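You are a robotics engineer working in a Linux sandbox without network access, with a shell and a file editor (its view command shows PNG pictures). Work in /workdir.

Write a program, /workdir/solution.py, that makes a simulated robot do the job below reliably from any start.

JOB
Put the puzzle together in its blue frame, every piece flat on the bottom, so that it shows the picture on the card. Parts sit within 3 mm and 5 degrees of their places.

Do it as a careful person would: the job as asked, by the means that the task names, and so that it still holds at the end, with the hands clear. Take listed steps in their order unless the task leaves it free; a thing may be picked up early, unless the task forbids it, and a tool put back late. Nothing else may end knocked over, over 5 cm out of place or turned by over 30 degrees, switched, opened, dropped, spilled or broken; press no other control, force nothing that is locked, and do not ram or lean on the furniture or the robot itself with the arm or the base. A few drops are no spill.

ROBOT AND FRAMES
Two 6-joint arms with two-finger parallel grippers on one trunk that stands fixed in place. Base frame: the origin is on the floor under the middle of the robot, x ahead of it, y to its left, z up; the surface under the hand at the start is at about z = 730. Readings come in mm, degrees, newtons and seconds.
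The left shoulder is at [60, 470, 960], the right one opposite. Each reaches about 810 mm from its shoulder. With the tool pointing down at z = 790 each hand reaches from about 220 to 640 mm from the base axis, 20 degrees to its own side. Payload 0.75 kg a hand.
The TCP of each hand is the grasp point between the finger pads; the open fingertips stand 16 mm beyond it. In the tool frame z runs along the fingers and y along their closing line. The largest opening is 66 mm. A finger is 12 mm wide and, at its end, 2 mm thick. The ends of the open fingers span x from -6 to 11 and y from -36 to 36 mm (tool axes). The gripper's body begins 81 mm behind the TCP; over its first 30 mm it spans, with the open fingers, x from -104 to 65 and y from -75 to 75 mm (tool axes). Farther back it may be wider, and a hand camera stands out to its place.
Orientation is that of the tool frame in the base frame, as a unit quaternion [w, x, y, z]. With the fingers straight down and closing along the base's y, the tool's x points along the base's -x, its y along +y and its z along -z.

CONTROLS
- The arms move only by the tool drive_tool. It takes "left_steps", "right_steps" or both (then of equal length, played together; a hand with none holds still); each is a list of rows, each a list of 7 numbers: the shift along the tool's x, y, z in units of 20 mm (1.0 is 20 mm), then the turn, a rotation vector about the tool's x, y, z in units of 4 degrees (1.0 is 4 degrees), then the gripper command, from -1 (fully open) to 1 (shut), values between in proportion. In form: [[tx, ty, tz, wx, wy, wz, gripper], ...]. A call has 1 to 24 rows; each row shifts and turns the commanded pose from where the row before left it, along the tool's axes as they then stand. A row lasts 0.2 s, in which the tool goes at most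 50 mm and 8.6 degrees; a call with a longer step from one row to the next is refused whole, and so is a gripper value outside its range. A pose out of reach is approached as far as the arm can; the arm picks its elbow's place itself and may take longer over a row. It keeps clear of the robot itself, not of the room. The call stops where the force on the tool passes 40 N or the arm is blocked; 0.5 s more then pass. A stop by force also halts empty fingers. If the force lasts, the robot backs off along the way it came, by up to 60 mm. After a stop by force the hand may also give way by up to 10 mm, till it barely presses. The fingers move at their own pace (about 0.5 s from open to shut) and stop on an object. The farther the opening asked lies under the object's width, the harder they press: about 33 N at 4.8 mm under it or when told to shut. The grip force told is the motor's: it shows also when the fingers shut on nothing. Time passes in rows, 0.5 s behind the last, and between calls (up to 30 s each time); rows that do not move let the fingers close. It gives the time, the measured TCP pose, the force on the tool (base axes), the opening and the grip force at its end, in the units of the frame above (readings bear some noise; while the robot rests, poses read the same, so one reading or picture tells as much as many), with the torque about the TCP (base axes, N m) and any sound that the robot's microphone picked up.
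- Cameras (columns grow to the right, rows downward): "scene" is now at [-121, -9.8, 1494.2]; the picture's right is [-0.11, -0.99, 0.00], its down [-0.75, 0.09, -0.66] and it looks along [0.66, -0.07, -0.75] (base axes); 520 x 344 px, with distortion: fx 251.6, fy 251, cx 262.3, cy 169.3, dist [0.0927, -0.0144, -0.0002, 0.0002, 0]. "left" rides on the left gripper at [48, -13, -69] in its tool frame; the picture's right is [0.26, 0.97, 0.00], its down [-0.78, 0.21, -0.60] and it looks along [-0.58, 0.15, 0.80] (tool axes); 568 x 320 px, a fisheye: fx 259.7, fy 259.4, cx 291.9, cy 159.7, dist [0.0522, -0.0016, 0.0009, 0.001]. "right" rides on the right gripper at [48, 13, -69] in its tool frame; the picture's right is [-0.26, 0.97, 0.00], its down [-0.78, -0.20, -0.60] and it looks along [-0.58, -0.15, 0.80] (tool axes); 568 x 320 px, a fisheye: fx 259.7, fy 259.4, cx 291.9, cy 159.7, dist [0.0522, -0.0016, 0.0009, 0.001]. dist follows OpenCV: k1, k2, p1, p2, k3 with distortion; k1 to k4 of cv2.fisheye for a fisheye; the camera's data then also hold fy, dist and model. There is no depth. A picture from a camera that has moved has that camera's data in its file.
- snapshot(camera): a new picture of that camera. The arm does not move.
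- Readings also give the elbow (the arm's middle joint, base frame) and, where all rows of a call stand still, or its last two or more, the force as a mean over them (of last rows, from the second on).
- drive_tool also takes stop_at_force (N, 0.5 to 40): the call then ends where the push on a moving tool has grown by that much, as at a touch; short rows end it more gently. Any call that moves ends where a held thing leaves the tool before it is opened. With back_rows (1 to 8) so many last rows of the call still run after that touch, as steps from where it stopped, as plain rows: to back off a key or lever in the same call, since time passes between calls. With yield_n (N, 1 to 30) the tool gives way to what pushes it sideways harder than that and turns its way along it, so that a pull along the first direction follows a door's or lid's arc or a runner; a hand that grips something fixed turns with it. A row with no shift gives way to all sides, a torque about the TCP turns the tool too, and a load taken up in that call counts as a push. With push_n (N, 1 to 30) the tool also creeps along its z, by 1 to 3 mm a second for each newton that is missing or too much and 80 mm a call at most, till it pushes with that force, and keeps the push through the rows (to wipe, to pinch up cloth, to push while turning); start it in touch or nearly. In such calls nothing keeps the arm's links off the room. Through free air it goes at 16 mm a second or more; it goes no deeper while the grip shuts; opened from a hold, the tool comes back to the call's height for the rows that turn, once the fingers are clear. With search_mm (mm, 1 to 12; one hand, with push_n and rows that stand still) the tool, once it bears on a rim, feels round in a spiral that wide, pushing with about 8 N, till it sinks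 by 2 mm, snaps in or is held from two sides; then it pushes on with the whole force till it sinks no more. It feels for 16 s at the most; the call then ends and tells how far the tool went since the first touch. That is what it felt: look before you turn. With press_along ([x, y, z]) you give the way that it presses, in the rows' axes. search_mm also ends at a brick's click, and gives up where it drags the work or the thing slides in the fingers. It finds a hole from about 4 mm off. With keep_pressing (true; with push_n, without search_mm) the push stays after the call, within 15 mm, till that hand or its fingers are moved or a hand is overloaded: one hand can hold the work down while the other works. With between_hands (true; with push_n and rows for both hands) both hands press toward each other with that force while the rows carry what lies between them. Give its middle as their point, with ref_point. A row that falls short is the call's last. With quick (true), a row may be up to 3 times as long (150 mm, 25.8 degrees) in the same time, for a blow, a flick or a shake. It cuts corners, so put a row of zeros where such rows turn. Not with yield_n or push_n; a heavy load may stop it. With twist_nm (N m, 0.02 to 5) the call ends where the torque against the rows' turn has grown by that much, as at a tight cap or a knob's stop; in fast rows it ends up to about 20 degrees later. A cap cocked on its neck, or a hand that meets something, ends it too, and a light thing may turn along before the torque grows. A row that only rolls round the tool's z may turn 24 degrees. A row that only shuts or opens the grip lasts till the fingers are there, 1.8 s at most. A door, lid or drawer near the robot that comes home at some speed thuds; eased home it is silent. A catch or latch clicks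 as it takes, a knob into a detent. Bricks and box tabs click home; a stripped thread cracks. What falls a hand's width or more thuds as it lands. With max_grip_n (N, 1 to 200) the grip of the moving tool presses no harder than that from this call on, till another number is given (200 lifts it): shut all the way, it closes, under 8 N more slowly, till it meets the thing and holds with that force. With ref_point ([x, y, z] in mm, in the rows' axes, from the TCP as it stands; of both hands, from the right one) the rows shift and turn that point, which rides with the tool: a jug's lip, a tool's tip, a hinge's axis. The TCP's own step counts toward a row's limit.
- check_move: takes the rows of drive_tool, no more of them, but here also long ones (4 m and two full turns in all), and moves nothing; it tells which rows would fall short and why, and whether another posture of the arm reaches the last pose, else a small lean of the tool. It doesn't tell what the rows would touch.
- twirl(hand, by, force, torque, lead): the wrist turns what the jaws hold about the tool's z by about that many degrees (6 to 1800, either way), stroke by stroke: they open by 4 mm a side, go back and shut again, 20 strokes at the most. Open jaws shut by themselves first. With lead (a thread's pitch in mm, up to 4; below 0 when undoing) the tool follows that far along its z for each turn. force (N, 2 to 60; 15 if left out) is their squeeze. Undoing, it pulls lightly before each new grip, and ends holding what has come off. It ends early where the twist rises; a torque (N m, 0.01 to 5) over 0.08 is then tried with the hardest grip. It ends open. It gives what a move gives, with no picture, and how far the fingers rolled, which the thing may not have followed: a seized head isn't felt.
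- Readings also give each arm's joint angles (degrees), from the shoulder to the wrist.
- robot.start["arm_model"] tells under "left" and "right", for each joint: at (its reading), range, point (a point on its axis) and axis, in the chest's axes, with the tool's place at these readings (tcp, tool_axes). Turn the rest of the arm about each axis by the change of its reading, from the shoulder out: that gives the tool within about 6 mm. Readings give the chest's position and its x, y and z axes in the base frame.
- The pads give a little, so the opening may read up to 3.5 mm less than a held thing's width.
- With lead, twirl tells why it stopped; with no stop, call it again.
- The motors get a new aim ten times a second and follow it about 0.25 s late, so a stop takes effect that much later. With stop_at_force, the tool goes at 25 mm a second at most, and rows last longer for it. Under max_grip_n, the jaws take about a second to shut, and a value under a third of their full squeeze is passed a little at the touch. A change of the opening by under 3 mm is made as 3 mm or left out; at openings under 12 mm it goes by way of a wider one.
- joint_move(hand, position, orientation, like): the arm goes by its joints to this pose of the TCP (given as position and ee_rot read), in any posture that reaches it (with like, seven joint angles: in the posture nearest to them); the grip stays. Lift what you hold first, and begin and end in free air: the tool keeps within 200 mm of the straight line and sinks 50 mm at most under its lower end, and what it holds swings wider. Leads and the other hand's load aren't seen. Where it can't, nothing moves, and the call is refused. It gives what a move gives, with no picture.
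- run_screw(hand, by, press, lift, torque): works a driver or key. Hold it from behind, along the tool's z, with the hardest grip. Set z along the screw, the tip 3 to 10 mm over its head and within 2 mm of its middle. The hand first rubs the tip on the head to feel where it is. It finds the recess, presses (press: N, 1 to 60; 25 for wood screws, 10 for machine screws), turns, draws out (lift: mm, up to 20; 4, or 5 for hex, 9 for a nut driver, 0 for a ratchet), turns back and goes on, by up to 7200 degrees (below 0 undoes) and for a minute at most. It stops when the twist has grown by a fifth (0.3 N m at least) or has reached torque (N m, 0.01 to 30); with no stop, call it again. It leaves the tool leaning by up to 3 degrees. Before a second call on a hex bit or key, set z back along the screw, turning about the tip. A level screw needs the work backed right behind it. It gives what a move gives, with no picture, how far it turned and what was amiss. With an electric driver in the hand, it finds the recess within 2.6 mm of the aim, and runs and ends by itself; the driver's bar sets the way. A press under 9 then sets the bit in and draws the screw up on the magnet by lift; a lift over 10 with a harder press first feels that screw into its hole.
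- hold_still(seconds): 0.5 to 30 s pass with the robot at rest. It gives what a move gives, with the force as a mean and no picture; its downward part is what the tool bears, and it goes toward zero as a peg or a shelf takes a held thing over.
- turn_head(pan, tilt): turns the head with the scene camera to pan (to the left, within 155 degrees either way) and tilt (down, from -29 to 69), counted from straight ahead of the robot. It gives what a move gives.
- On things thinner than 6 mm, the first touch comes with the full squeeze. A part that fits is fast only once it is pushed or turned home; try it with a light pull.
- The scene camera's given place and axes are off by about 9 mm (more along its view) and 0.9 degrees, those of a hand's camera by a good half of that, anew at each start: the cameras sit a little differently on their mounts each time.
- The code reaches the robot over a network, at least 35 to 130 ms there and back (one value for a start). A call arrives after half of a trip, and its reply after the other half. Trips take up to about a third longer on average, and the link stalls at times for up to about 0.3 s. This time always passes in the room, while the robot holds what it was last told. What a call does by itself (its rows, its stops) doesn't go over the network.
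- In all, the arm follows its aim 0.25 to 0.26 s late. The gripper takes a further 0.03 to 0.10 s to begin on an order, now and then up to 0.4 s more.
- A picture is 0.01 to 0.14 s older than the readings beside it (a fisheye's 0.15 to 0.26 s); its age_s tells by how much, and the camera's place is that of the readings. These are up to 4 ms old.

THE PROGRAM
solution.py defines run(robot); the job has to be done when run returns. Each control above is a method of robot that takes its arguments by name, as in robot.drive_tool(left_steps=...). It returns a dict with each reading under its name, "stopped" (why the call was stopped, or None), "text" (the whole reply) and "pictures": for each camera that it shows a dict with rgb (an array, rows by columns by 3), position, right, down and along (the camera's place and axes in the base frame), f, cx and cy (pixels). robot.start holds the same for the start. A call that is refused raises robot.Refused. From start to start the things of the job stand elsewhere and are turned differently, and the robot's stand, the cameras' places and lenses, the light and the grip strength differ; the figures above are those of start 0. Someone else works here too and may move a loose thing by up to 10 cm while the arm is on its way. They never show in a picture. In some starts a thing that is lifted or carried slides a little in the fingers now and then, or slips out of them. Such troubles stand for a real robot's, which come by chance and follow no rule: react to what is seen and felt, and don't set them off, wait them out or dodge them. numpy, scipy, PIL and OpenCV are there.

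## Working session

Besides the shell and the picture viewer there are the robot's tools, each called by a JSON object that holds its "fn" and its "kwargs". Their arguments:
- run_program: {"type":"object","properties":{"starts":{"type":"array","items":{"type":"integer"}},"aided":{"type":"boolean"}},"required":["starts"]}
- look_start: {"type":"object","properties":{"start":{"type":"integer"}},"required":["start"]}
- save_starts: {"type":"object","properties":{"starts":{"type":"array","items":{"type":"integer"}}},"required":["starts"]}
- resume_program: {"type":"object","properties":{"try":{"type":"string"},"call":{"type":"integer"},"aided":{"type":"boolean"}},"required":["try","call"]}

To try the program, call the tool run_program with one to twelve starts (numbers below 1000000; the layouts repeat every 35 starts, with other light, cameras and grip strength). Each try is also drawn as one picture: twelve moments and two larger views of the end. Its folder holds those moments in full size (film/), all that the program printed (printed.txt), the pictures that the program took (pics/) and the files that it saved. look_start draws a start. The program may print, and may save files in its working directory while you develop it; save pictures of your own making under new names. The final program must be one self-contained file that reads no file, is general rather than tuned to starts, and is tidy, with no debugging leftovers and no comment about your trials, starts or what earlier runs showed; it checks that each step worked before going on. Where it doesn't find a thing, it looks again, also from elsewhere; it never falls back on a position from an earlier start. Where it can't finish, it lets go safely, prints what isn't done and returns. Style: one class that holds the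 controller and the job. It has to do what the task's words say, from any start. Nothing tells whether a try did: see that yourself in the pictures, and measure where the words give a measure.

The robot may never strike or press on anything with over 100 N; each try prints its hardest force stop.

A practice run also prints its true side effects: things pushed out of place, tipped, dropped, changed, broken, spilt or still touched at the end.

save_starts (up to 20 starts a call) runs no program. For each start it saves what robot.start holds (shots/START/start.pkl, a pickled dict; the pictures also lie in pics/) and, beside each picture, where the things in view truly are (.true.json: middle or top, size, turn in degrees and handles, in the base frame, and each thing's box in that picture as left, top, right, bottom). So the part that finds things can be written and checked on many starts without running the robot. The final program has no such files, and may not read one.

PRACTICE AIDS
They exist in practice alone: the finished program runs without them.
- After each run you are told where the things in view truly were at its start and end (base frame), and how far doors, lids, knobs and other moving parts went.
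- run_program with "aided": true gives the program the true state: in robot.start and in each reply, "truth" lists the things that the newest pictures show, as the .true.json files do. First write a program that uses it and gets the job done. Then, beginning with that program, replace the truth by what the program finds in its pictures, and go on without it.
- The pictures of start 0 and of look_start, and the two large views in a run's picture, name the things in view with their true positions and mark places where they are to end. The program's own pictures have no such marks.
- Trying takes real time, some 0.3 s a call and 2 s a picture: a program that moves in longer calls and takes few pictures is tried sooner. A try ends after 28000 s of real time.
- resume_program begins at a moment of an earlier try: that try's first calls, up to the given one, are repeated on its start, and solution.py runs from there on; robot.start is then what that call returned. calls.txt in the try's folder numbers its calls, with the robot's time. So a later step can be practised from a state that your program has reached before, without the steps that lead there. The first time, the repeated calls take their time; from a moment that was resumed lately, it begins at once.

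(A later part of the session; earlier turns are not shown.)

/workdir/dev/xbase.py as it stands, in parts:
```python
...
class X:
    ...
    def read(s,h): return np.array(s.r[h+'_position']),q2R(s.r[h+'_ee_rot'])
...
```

```bash
mkdir -p /workdir/dev/src; cd /workdir/dev/src; cat > 00_head.py <<'EOF'
"""Assemble the harbour jigsaw in its blue frame, with two arms and their hand cameras.

Lengths are in mm and angles in degrees; a pose is a 4 x 4 matrix. The puzzle's axes start in the
middle of the finished picture's face: x to its right, y to its top, z up. Every piece is modelled
in these axes, so a piece is in its place when its pose equals the frame's.
"""
import itertools
from types import SimpleNamespace

import cv2
import numpy as np
from scipy.ndimage import gaussian_filter1d
from scipy.optimize import least_squares
from scipy.spatial.transform import Rotation

# The arms.
SHOULDERS = {"left": np.array([60.0, 470.0, 960.0]), "right": np.array([60.0, -470.0, 960.0])}
UPPER_ARM, FOREARM, WRIST_TO_TCP, ELBOW_KINK = 305.9, 300.0, 199.7, 11.3
TIP = np.array([3.0, 0.0, 16.0])  # midway between the fingers' ends, in the tool's axes
FULL_OPENING = 66.0
STICTION = np.array([0.17, 0.6, 0.4, 0.2, 0.2, 0.2])  # how far a joint trails its aim

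# The cut. Pieces are numbered from the bottom left, row by row.
CUTS_X, CUTS_Y = (-100, -53, 1, 49, 100), (-75, -27, 26, 75)
KNOBS_Y = ((-56, -46, -51), (4.5, 4.5, -3), (53, 53, 55.5))  # per row, on the upright cuts
KNOBS_X = ((-74, -21, 30, 72), (-81.5, -31, 30, 69.5))  # per column, on the level cuts
KNOB_RADIUS, KNOB_REACH, KNOB_NECK, HALF_GAP = 6.6, 6.92, 4.85, 0.4
THICKNESS = 16.0
PIECES = range(12)

# The frame, the board under it and the card.
RIM_OUTER, RIM_INNER, RIM_Z = (118, 93), (101, 76), -6.0
FRAME_BLUE = (60, 100, 170)
BOARD_HALF, BOARD_Z, TABLE_Z = (370, 170), -19.0, -28.0
FACE_HEIGHT = 758.0  # of the finished puzzle over the floor, roughly


def turn(axis, angle):
    """Rotation matrix about the axis "x", "y" or "z"."""
    c, s = np.cos(np.radians(angle)), np.sin(np.radians(angle))
    if axis == "x":
        return np.array([[1, 0, 0], [0, c, -s], [0, s, c]])
    if axis == "y":
        return np.array([[c, 0, s], [0, 1, 0], [-s, 0, c]])
    return np.array([[c, -s, 0], [s, c, 0], [0, 0, 1]])


def pose(position=(0, 0, 0), rotation=np.eye(3)):
    matrix = np.eye(4)
    matrix[:3, :3], matrix[:3, 3] = rotation, position
    return matrix


def inverse(matrix):
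    return pose(-matrix[:3, :3].T @ matrix[:3, 3], matrix[:3, :3].T)


def apply(matrix, points):
    return np.asarray(points, float) @ matrix[:3, :3].T + matrix[:3, 3]


def raised(matrix, height):
    return pose((0, 0, height)) @ matrix


def nudge(change, centre):
    """The pose that shifts by change[:3] and turns by change[3:] about a centre."""
    rotation = cv2.Rodrigues(np.radians(np.asarray(change[3:], float)))[0]
    return pose(centre - rotation @ centre + change[:3], rotation)


def change_of(matrix, centre):
    """The shift and turn that nudge() would need to make this pose."""
    angles = Rotation.from_matrix(matrix[:3, :3]).as_rotvec(degrees=True)
    return np.r_[apply(matrix, centre) - centre, angles]


def unit(vectors):
    return vectors / (np.linalg.norm(vectors, axis=-1, keepdims=True) + 1e-12)


def grid(*axes):
    return np.stack(np.meshgrid(*axes, indexing="ij"), -1).reshape(-1, len(axes))


def sample(image, pixels, outside=0):
    pixels = np.asarray(pixels, np.float32)
    return cv2.remap(image, pixels[..., 0], pixels[..., 1], cv2.INTER_LINEAR,
                     borderValue=(outside,) * 4)


def chroma(rgb):
    """Two colour coordinates, blue to red and purple to green, that shade leaves unchanged."""
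    rgb = np.asarray(rgb, np.float32)
    red, green, blue = rgb[..., 0], rgb[..., 1], rgb[..., 2]
    total = red + green + blue + 20
    return np.stack([(red - blue) / total, 0.58 * (2 * green - red - blue) / total], -1)


def likeness(seen, expected):
    """From 1 down to 0: how well a chroma fits the expected one, which glare may have paled."""
    share = (seen * expected).sum(-1) / ((expected ** 2).sum(-1) + 1e-6)
    miss = seen - np.clip(share, 0.45, 1.3)[..., None] * expected
    return np.exp(-(miss ** 2).sum(-1) / 0.09 ** 2)


def oval(x, y, half_x, half_y):
    angles = np.linspace(0, 2 * np.pi, 64, endpoint=False)
    return np.c_[x + half_x * np.cos(angles), y + half_y * np.sin(angles)]


def box(left, bottom, right, top):
    return np.array([(left, bottom), (right, bottom), (right, top), (left, top)], float)


def harbour_shapes():
    """The picture as coloured polygons from back to front, to be laid over sky and sea."""
    white, red, yellow = (250, 250, 250), (220, 48, 42), (250, 205, 30)
    orange, brown = (248, 145, 28), (80, 55, 40)
    shapes = [(None, box(-100, -75, 100, -12)),
              ((132, 102, 178), [(-100, -12), (-14.4, -12), (-32, 11.25), (-56, 4.5), (-80, 15),
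                                 (-100, 6)]),
              (yellow, oval(-73.5, 48.1, 10.6, 10.6))]
    ray = np.array([(12, -2.25), (22.2, 0), (12, 2.25)])
    shapes += [(orange, ray @ turn("z", angle)[:2, :2] + (-73.5, 48.1))
               for angle in range(0, 360, 30)]
    shapes += [(white, oval(*cloud)) for cloud in (
        (-34, 55.5, 9.1, 6.9), (-23, 60, 10.9, 8.4), (-12, 54.7, 9.1, 6.9),
        (84, 21, 7.1, 5.4), (93, 24, 9, 6.9))]
    shapes += [(colour, oval(28, 52.5, half, 18)) for colour, half in (
        (red, 17.1), (yellow, 13), (red, 8.3), (yellow, 4))]
    shapes += [((140, 85, 42), box(24, 20.3, 32.1, 27)),
               ((82, 172, 72), [(20, -75), (100, -75), (100, -24), (76, -18), (50, -24), (32, -45)]),
               ((240, 215, 145), [(8, -75), (48, -75), (40.2, -63), (26, -54)])]
    for stripe in range(6):
        levels = np.array([stripe, stripe + 1]) / 6
        (top, bottom), (upper, lower) = 40.4 - 70.4 * levels, 6.4 + 3.65 * levels
        shapes.append((red if stripe % 2 else white, [(68.1 - lower, bottom), (68.1 + lower, bottom),
                                                      (68.1 + upper, top), (68.1 - upper, top)]))
    shapes += [((255, 228, 50), box(62.8, 40.4, 73.4, 49.3)),
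               ((52, 52, 68), [(60, 49.3), (76.1, 49.3), (68.1, 60)])]
    along = np.linspace(0, 20, 21)
    swell = np.c_[along, -1.1 * np.sin(0.6 * along)]
    wave = np.r_[swell - (0, 0.5), swell[::-1] + (0, 0.5)]
    shapes += [(white, wave + start) for start in (
        (-86, -21), (-62, -33), (12, -39), (-88, -51), (-64, -63), (-14, -57), (10, -69), (-12, -27))]
    shapes += [((205, 48, 35), [(-48.4, -48), (-8.9, -48), (-0.2, -34.5), (-55.8, -34.5)]),
               (brown, box(-28.5, -34.5, -27.4, 30)),
               ((255, 250, 235), [(-26.1, -30.1), (2.5, -30.1), (-26.1, 28.3)]),
               ((250, 162, 28), [(-53.1, -30.1), (-30, -30.1), (-30, 18)]),
               (orange, oval(-78, -56.25, 12, 6.9)),
               (orange, [(-67.4, -56.25), (-57.7, -63), (-57.7, -49.5)]),
               (brown, oval(-84.5, -54.9, 1.25, 1.25))]
    for x, y in ((80, -42), (60, -51), (86, -61.4)):
        shapes += [((212, 62, 160), oval(x + 3.4 * np.cos(angle), y + 3.4 * np.sin(angle), 2.25, 2.25))
                   for angle in np.arange(6) * np.pi / 3]
        shapes.append(((255, 218, 60), oval(x, y, 1.9, 1.9)))
    return [(colour, np.array(corners, float)) for colour, corners in shapes]


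def paint(image, corners, colour):
    """Fill a polygon on an image of the puzzle, which has 8 pixels to the mm."""
    pixels = (corners * (8, -8) + (799.5, 599.5)) * 16
    cv2.fillPoly(image, [np.round(pixels).astype(np.int32)], colour, shift=4)
    return image


def painted(image, points):
    """What an image of the puzzle holds at these points."""
    pixels = np.round(points[..., :2] * (8, -8) + (799.5, 599.5)).astype(int)
    columns, rows = np.clip(pixels[..., 0], 0, 1599), np.clip(pixels[..., 1], 0, 1199)
    return image[rows, columns].astype(np.float32)


def harbour_picture():
    picture = np.zeros((1200, 1600, 3), np.uint8)
    picture[:696] = np.linspace((110, 185, 240), (225, 240, 245), 696)[:, None]
    picture[696:] = np.linspace((50, 160, 205), (25, 85, 170), 504)[:, None]
    for colour, corners in harbour_shapes():
        if colour:
            paint(picture, corners, colour)
    return picture


def piece_sides(piece):
    """The bottom, right, top and left side of a piece.

    Each is (outward normal, distance of the cut along it, joint). The joint is None on the border,
    else (its point on the cut, 1 for a knob or -1 for a socket, the neighbouring piece).
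    """
    row, column = divmod(piece, 4)
    (left, right), (bottom, top) = CUTS_X[column:column + 2], CUTS_Y[row:row + 2]
    sideways = -1 if (row + column) % 2 else 1
    joints = (((KNOBS_X[row - 1][column], bottom), -sideways, piece - 4) if row > 0 else None,
              ((right, KNOBS_Y[row][column]), sideways, piece + 1) if column < 3 else None,
              ((KNOBS_X[row][column], top), -sideways, piece + 4) if row < 2 else None,
              ((left, KNOBS_Y[row][column - 1]), sideways, piece - 1) if column > 0 else None)
    normals = np.array([(0.0, -1.0), (1.0, 0.0), (0.0, 1.0), (-1.0, 0.0)])
    return list(zip(normals, (-bottom, right, top, -left), joints))


def piece_outline(piece):
    """The piece's outline as an anticlockwise polygon."""
    sides, corners = piece_sides(piece), []
    for (normal, distance, joint), (ahead, end, _) in zip(sides, sides[1:] + sides[:1]):
        if joint:
            point, kind, _ = joint
            radius, neck = KNOB_RADIUS - kind * HALF_GAP, KNOB_NECK - kind * HALF_GAP
            arc = np.linspace(-1, 1, 41)[:, None] * (np.pi - np.arcsin(neck / radius))
            foot = point - HALF_GAP * normal
            head = (point + radius * np.sin(arc) * ahead
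                    + kind * (KNOB_REACH + radius * np.cos(arc)) * normal)
            corners += [foot - neck * ahead, *head, foot + neck * ahead]
        corners.append((distance - HALF_GAP) * normal + (end - HALF_GAP) * ahead)
    return np.array(corners)


def along_polygon(corners, spacing):
    """Evenly spaced points on an anticlockwise polygon, and the outward normals there."""
    closed = np.r_[corners, corners[:1]]
    lengths = np.r_[0, np.cumsum(np.linalg.norm(np.diff(closed, axis=0), axis=1))]
    stops = np.arange(spacing / 2, lengths[-1], spacing)
    before, points, after = (np.stack([np.interp(stops + shift, lengths, closed[:, axis])
                                       for axis in (0, 1)], -1) for shift in (-0.8, 0, 0.8))
    smooth = (unit(points - before) * unit(after - points)).sum(1) > 0.95
    return points[smooth], unit(after - before)[smooth, ::-1] * (1, -1)


def make_edges(points, normals, inner, outer=None, z=0.0):
    """Edge samples: place, direction, outward normal and the chroma on either side.

    The outer chroma is NaN on an outline, where anything may lie beside the edge.
    """
    count = len(points)
    edges = np.zeros(count, [("point", float, 3), ("ahead", float, 3), ("normal", float, 3),
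                             ("inner", float, 2), ("outer", float, 2)])
    edges["point"], edges["normal"] = np.c_[points, np.full(count, z)], np.c_[normals, np.zeros(count)]
    edges["ahead"] = np.cross((0, 0, 1), edges["normal"])
    edges["inner"], edges["outer"] = chroma(inner), np.nan if outer is None else chroma(outer)
    return edges


def moved(edges, matrix):
    edges = edges.copy()
    edges["point"] = apply(matrix, edges["point"])
    for field in ("ahead", "normal"):
        edges[field] = edges[field] @ matrix[:3, :3].T
    return edges


def even_colour(picture, points, normals):
    """The colour just beside edge points, and whether it stays the same a little further on."""
    aside = normals[:, ::-1] * (1, -1)
    near = painted(picture, points + 0.3 * normals)
    others = [painted(picture, points + out * normals + side * aside)
              for out, side in ((0.9, 0), (1.5, 0), (0.7, 0.9), (0.7, -0.9))]
    return near, np.abs(others - near).max((0, 2)) < 12


def picture_edges(picture):
    """The clean colour edges inside the picture."""
    edges = []
    for _, corners in harbour_shapes():
        points, normals = along_polygon(corners, 1.5)
        inner, even_inside = even_colour(picture, points, -normals)
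        outer, even_outside = even_colour(picture, points, normals)
        keep = even_inside & even_outside & (np.abs(inner - outer).max(1) > 45)
        edges.append(make_edges(points[keep], normals[keep], inner[keep], outer[keep]))
    return np.concatenate(edges)


def piece_model(piece, picture, inside_edges):
    outline = piece_outline(piece)
    mask = paint(np.zeros(picture.shape[:2], np.uint8), outline, 1)
    points, normals = along_polygon(outline, 1.5)
    colour, even = even_colour(picture, points, -normals)
    own = painted(cv2.erode(mask, np.ones((25, 25)), borderValue=0), inside_edges["point"]) > 0
    row, column = divmod(piece, 4)
    return SimpleNamespace(
        outline=np.c_[outline, np.zeros(len(outline))], mask=mask,
        centre=np.array([np.mean(CUTS_X[column:column + 2]), np.mean(CUTS_Y[row:row + 2]), 0]),
        edges=np.r_[make_edges(points[even], normals[even], colour[even]), inside_edges[own]])


def frame_edges():
    edges = []
    for (x, y), outward in ((RIM_OUTER, 1), (RIM_INNER, -1)):
        points, normals = along_polygon(box(-x, -y, x, y), 2.5)
        edges.append(make_edges(points, outward * normals, FRAME_BLUE, z=RIM_Z))
    return np.concatenate(edges)


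def forward(hand, joints):
    """The tool's pose at these joint angles."""
    waist = turn("z", joints[0])
    forearm = waist @ turn("y", joints[1] + joints[2] - 90)
    tool = forearm @ turn("x", joints[3]) @ turn("y", joints[4]) @ turn("x", joints[5]) @ turn("y", 90)
    upper = waist @ turn("y", joints[1] + ELBOW_KINK)[:, 2]
    return pose(SHOULDERS[hand] + UPPER_ARM * upper + FOREARM * forearm[:, 0]
                + WRIST_TO_TCP * tool[:, 2], tool)


def backward(hand, tool):
    """The joint angles for a pose of the tool; the arm is stretched straight if it is too far."""
    wrist = tool[:3, 3] - WRIST_TO_TCP * tool[:3, 2] - SHOULDERS[hand]
    radius, distance = np.hypot(*wrist[:2]), np.linalg.norm(wrist)
    bend = (UPPER_ARM ** 2 + distance ** 2 - FOREARM ** 2) / (2 * UPPER_ARM * distance)
    upper = np.arctan2(radius, wrist[2]) - np.arccos(min(bend, 1))
    dip = np.degrees(np.arctan2(UPPER_ARM * np.cos(upper) - wrist[2],
                                radius - UPPER_ARM * np.sin(upper)))
    waist, shoulder = np.degrees(np.arctan2(wrist[1], wrist[0])), np.degrees(upper) - ELBOW_KINK
    rest = (turn("z", waist) @ turn("y", dip)).T @ tool[:3, :3] @ turn("y", -90)
    wrist_joints = np.degrees([np.arctan2(rest[1, 0], -rest[2, 0]),
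                               np.arccos(np.clip(rest[0, 0], -1, 1)),
                               np.arctan2(rest[0, 1], rest[0, 2])])
    return np.r_[waist, shoulder, dip + 90 - shoulder, wrist_joints]


def project(view, points):
    """The pixels at which a fisheye view shows these points."""
    local = apply(inverse(view.camera), points)
    radius = np.hypot(local[..., 0], local[..., 1]) + 1e-9
    angle = np.arctan2(radius, local[..., 2])
    scale = angle * np.polyval(view.distortion, np.minimum(angle, 1.5) ** 2) / radius
    return view.middle + view.focal * scale[..., None] * local[..., :2]
EOF
cd ..; cat > d1.py <<'EOF'
exec(open('src/00_head.py').read())
import pickle,time
np.set_printoptions(precision=2,suppress=True,linewidth=200)
t=time.time();pic=harbour_picture();E=picture_edges(pic);P=[piece_model(i,pic,E) for i in PIECES];print(time.time()-t,[len(p.edges) for p in P])
full,lab=pickle.load(open('tex.pkl','rb'))
inside=cv2.erode((lab>=0).astype(np.uint8),np.ones((13,13)))
for k,(col,c) in enumerate(harbour_shapes()):
    pts,n=along_polygon(c,1.0);a,ea=even_colour(pic,pts,-n);b,eb=even_colour(pic,pts,n);ok=ea&eb&(abs(a-b).max(1)>45)
    uv=lambda p:p*(5,-5)+(499.5,374.5)
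    ok&=sample(inside,uv(pts)[None])[0]>0
    if ok.sum()<3: continue
    pts,n=pts[ok],n[ok];s=np.arange(-1.5,1.51,.05)
    prof=sample(full,uv(pts[:,None]+s[None,:,None]*n[:,None]))
    d=np.linalg.norm(gaussian_filter1d(prof,5,axis=1,order=1),axis=2);off=s[d.argmax(1)]
    key=np.round(np.degrees(np.arctan2(n[:,1],n[:,0]))/(45 if len(c)>30 else 3)).astype(int)*(45 if len(c)>30 else 3)
    bad={int(q):round(float(np.mean(off[key==q])),2) for q in set(key) if abs(np.mean(off[key==q]))>0.085}
    if bad: print(k,col,c.mean(0),bad)
im=pic.copy()
for p in P:
    for e in p.edges:
        q=e['point'][:2]*(8,-8)+(800,600);cv2.line(im,tuple(q.astype(int)),tuple((q+e['normal'][:2]*(8,-8)).astype(int)),(0,0,0),2)
cv2.imwrite('out/m.png',cv2.resize(im[:,:,::-1],None,fx=.7,fy=.7,interpolation=cv2.INTER_AREA))
EOF
rm -f out/m.png; python d1.py
```

```text
0.05485820770263672 [196, 227, 200, 169, 252, 272, 214, 289, 238, 198, 329, 240]
1 (132, 102, 178) [-63.73   2.12] {105: -0.26, 108: -0.15, 114: -0.16}
2 (250, 205, 30) [-73.5  48.1] {-90: 0.1}
3 (248, 145, 28) [-58.1  48.1] {-78: 0.12}
4 (248, 145, 28) [-60.16  40.4 ] {-108: 0.11}
5 (248, 145, 28) [-65.8   34.76] {18: 0.16}
6 (248, 145, 28) [-73.5  32.7] {-12: 0.18}
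7 (248, 145, 28) [-81.2   34.76] {-42: 0.23}
8 (248, 145, 28) [-86.84  40.4 ] {-72: 0.1}
9 (248, 145, 28) [-88.9  48.1] {-102: 0.1}
11 (248, 145, 28) [-81.2   61.44] {-162: 0.09}
13 (248, 145, 28) [-65.8   61.44] {-18: 0.19}
14 (248, 145, 28) [-60.16  55.8 ] {-48: 0.13}
16 (250, 250, 250) [-23.  60.] {0: 0.15, 45: 0.09}
17 (250, 250, 250) [-12.   54.7] {90: -0.12}
20 (220, 48, 42) [28.  52.5] {135: -0.23, -180: -0.15, 45: -0.12, 180: -0.2, -135: -0.11, 90: -0.2}
21 (250, 205, 30) [28.  52.5] {0: -0.24, 135: -0.21, -180: -0.2, 45: -0.22, -45: -0.1, 180: -0.24, 90: -0.2}
22 (220, 48, 42) [28.  52.5] {135: -0.1, 45: -0.12, 90: -0.15}
25 (82, 172, 72) [ 63.  -43.5] {138: -0.1}
27 (250, 250, 250) [68.1  34.53] {177: 0.16, 90: -0.13, 3: 0.11, -90: 0.23}
28 (220, 48, 42) [68.1 22.8] {177: 0.11, 90: -0.23, -90: 0.1}
29 (250, 250, 250) [68.1  11.07] {177: 0.21, 90: -0.09, -90: 0.27}
30 (220, 48, 42) [68.1  -0.67] {177: 0.11, 90: -0.27, 3: -0.18}
31 (250, 250, 250) [ 68.1 -12.4] {177: 0.24}
32 (220, 48, 42) [ 68.1  -24.13] {177: 0.16, 90: -0.09, -90: 0.13}
33 (255, 228, 50) [68.1  44.85] {0: -0.24, -180: -0.21, -90: 0.14}
34 (52, 52, 68) [68.07 52.87] {144: -0.11}
38 (250, 250, 250) [-78. -51.] {135: 0.1}
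43 (205, 48, 35) [-28.32 -41.25] {-150: -0.11, -90: 0.3, -33: 0.09}
45 (255, 250, 235) [-16.57 -10.63] {-90: 0.09}
46 (250, 162, 28) [-37.7  -14.07] {0: 0.2}
47 (248, 145, 28) [-78.   -56.25] {135: -0.12, 45: 0.1, -45: 0.16, 180: -0.1}
48 (248, 145, 28) [-60.93 -56.25] {-126: 0.55, 126: 0.45}Traceback (most recent call last):
  File "/workdir/dev/d1.py", line 10, in <module>
    ok&=sample(inside,uv(pts)[None])[0]>0
        ~~~~~~^^^^^^^^^^^^^^^^^^^^^^
  File "<string>", line 88, in sample
cv2.error: OpenCV(4.12.0) /io/opencv/modules/imgproc/src/imgwarp.cpp:1703: error: (-215:Assertion failed) !_map1.empty() in function 'remap'
```

View /workdir/dev/out/m.png

```text
The path /workdir/dev/out/m.png does not exist. Please provide a valid path.
```

```bash
cd /workdir/dev; python - <<'EOF'
s=open('src/00_head.py').read()
for a,b in [("[(-100, -12), (-14.4, -12), (-32, 11.25), (-56, 4.5), (-80, 15),\n                                 (-100, 6)]","[(-100, -12), (-14, -12), (-32, 10.8), (-56, 4.4), (-80, 14.9),\n                                 (-100, 5.8)]"),
("oval(28, 52.5, half, 18)","oval(28, 52.4, half, 17.9)"),("(red, 17.1), (yellow, 13), (red, 8.3)","(red, 17), (yellow, 12.8), (red, 8.3)"),
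("40.4 - 70.4 * levels, 6.4 + 3.65","40.25 - 70.4 * levels, 6.45 + 3.65"),("68.1 - lower","68 - lower"),("68.1 + lower","68 + lower"),("68.1 - upper","68 - upper"),("68.1 + upper","68 + upper"),
("box(62.8, 40.4, 73.4, 49.3)","box(63, 40.25, 73.15, 49.3)"),("(76.1, 49.3), (68.1, 60)","(76, 49.3), (68.1, 60)"),("(-48.4, -48), (-8.9, -48)","(-48.1, -48.3), (-9, -48.3)"),
("(-30, -30.1), (-30, 18)","(-29.8, -30.1), (-29.8, 18.3)"),("(-67.4, -56.25)","(-69.6, -56.25)"),("(12, -2.25), (22.2, 0), (12, 2.25)","(12, -2.3), (22.3, 0), (12, 2.3)"),("48.1, 10.6","48.05, 10.6"),("(-73.5, 48.1)","(-73.5, 48.05)"),
("  (68 + upper","(68 + upper")]:
    assert a in s,a
    s=s.replace(a,b)
open('src/00_head.py','w').write(s)
EOF
sed -i 's/    ok&=sample/    if not len(pts): continue\n    ok\&=sample/; s/>0.085/>0.14/' d1.py; python d1.py
```

```text
0.053719282150268555 [194, 226, 202, 172, 251, 249, 214, 287, 237, 197, 329, 239]
7 (248, 145, 28) [-81.22  34.68] {-42: 0.15}
16 (250, 250, 250) [-23.  60.] {0: 0.15}
27 (250, 250, 250) [68.   34.38] {3: 0.17}
31 (250, 250, 250) [ 68.   -12.55] {90: 0.14}
43 (205, 48, 35) [-28.27 -41.4 ] {-150: -0.21}
47 (248, 145, 28) [-78.   -56.25] {-45: 0.16}
```

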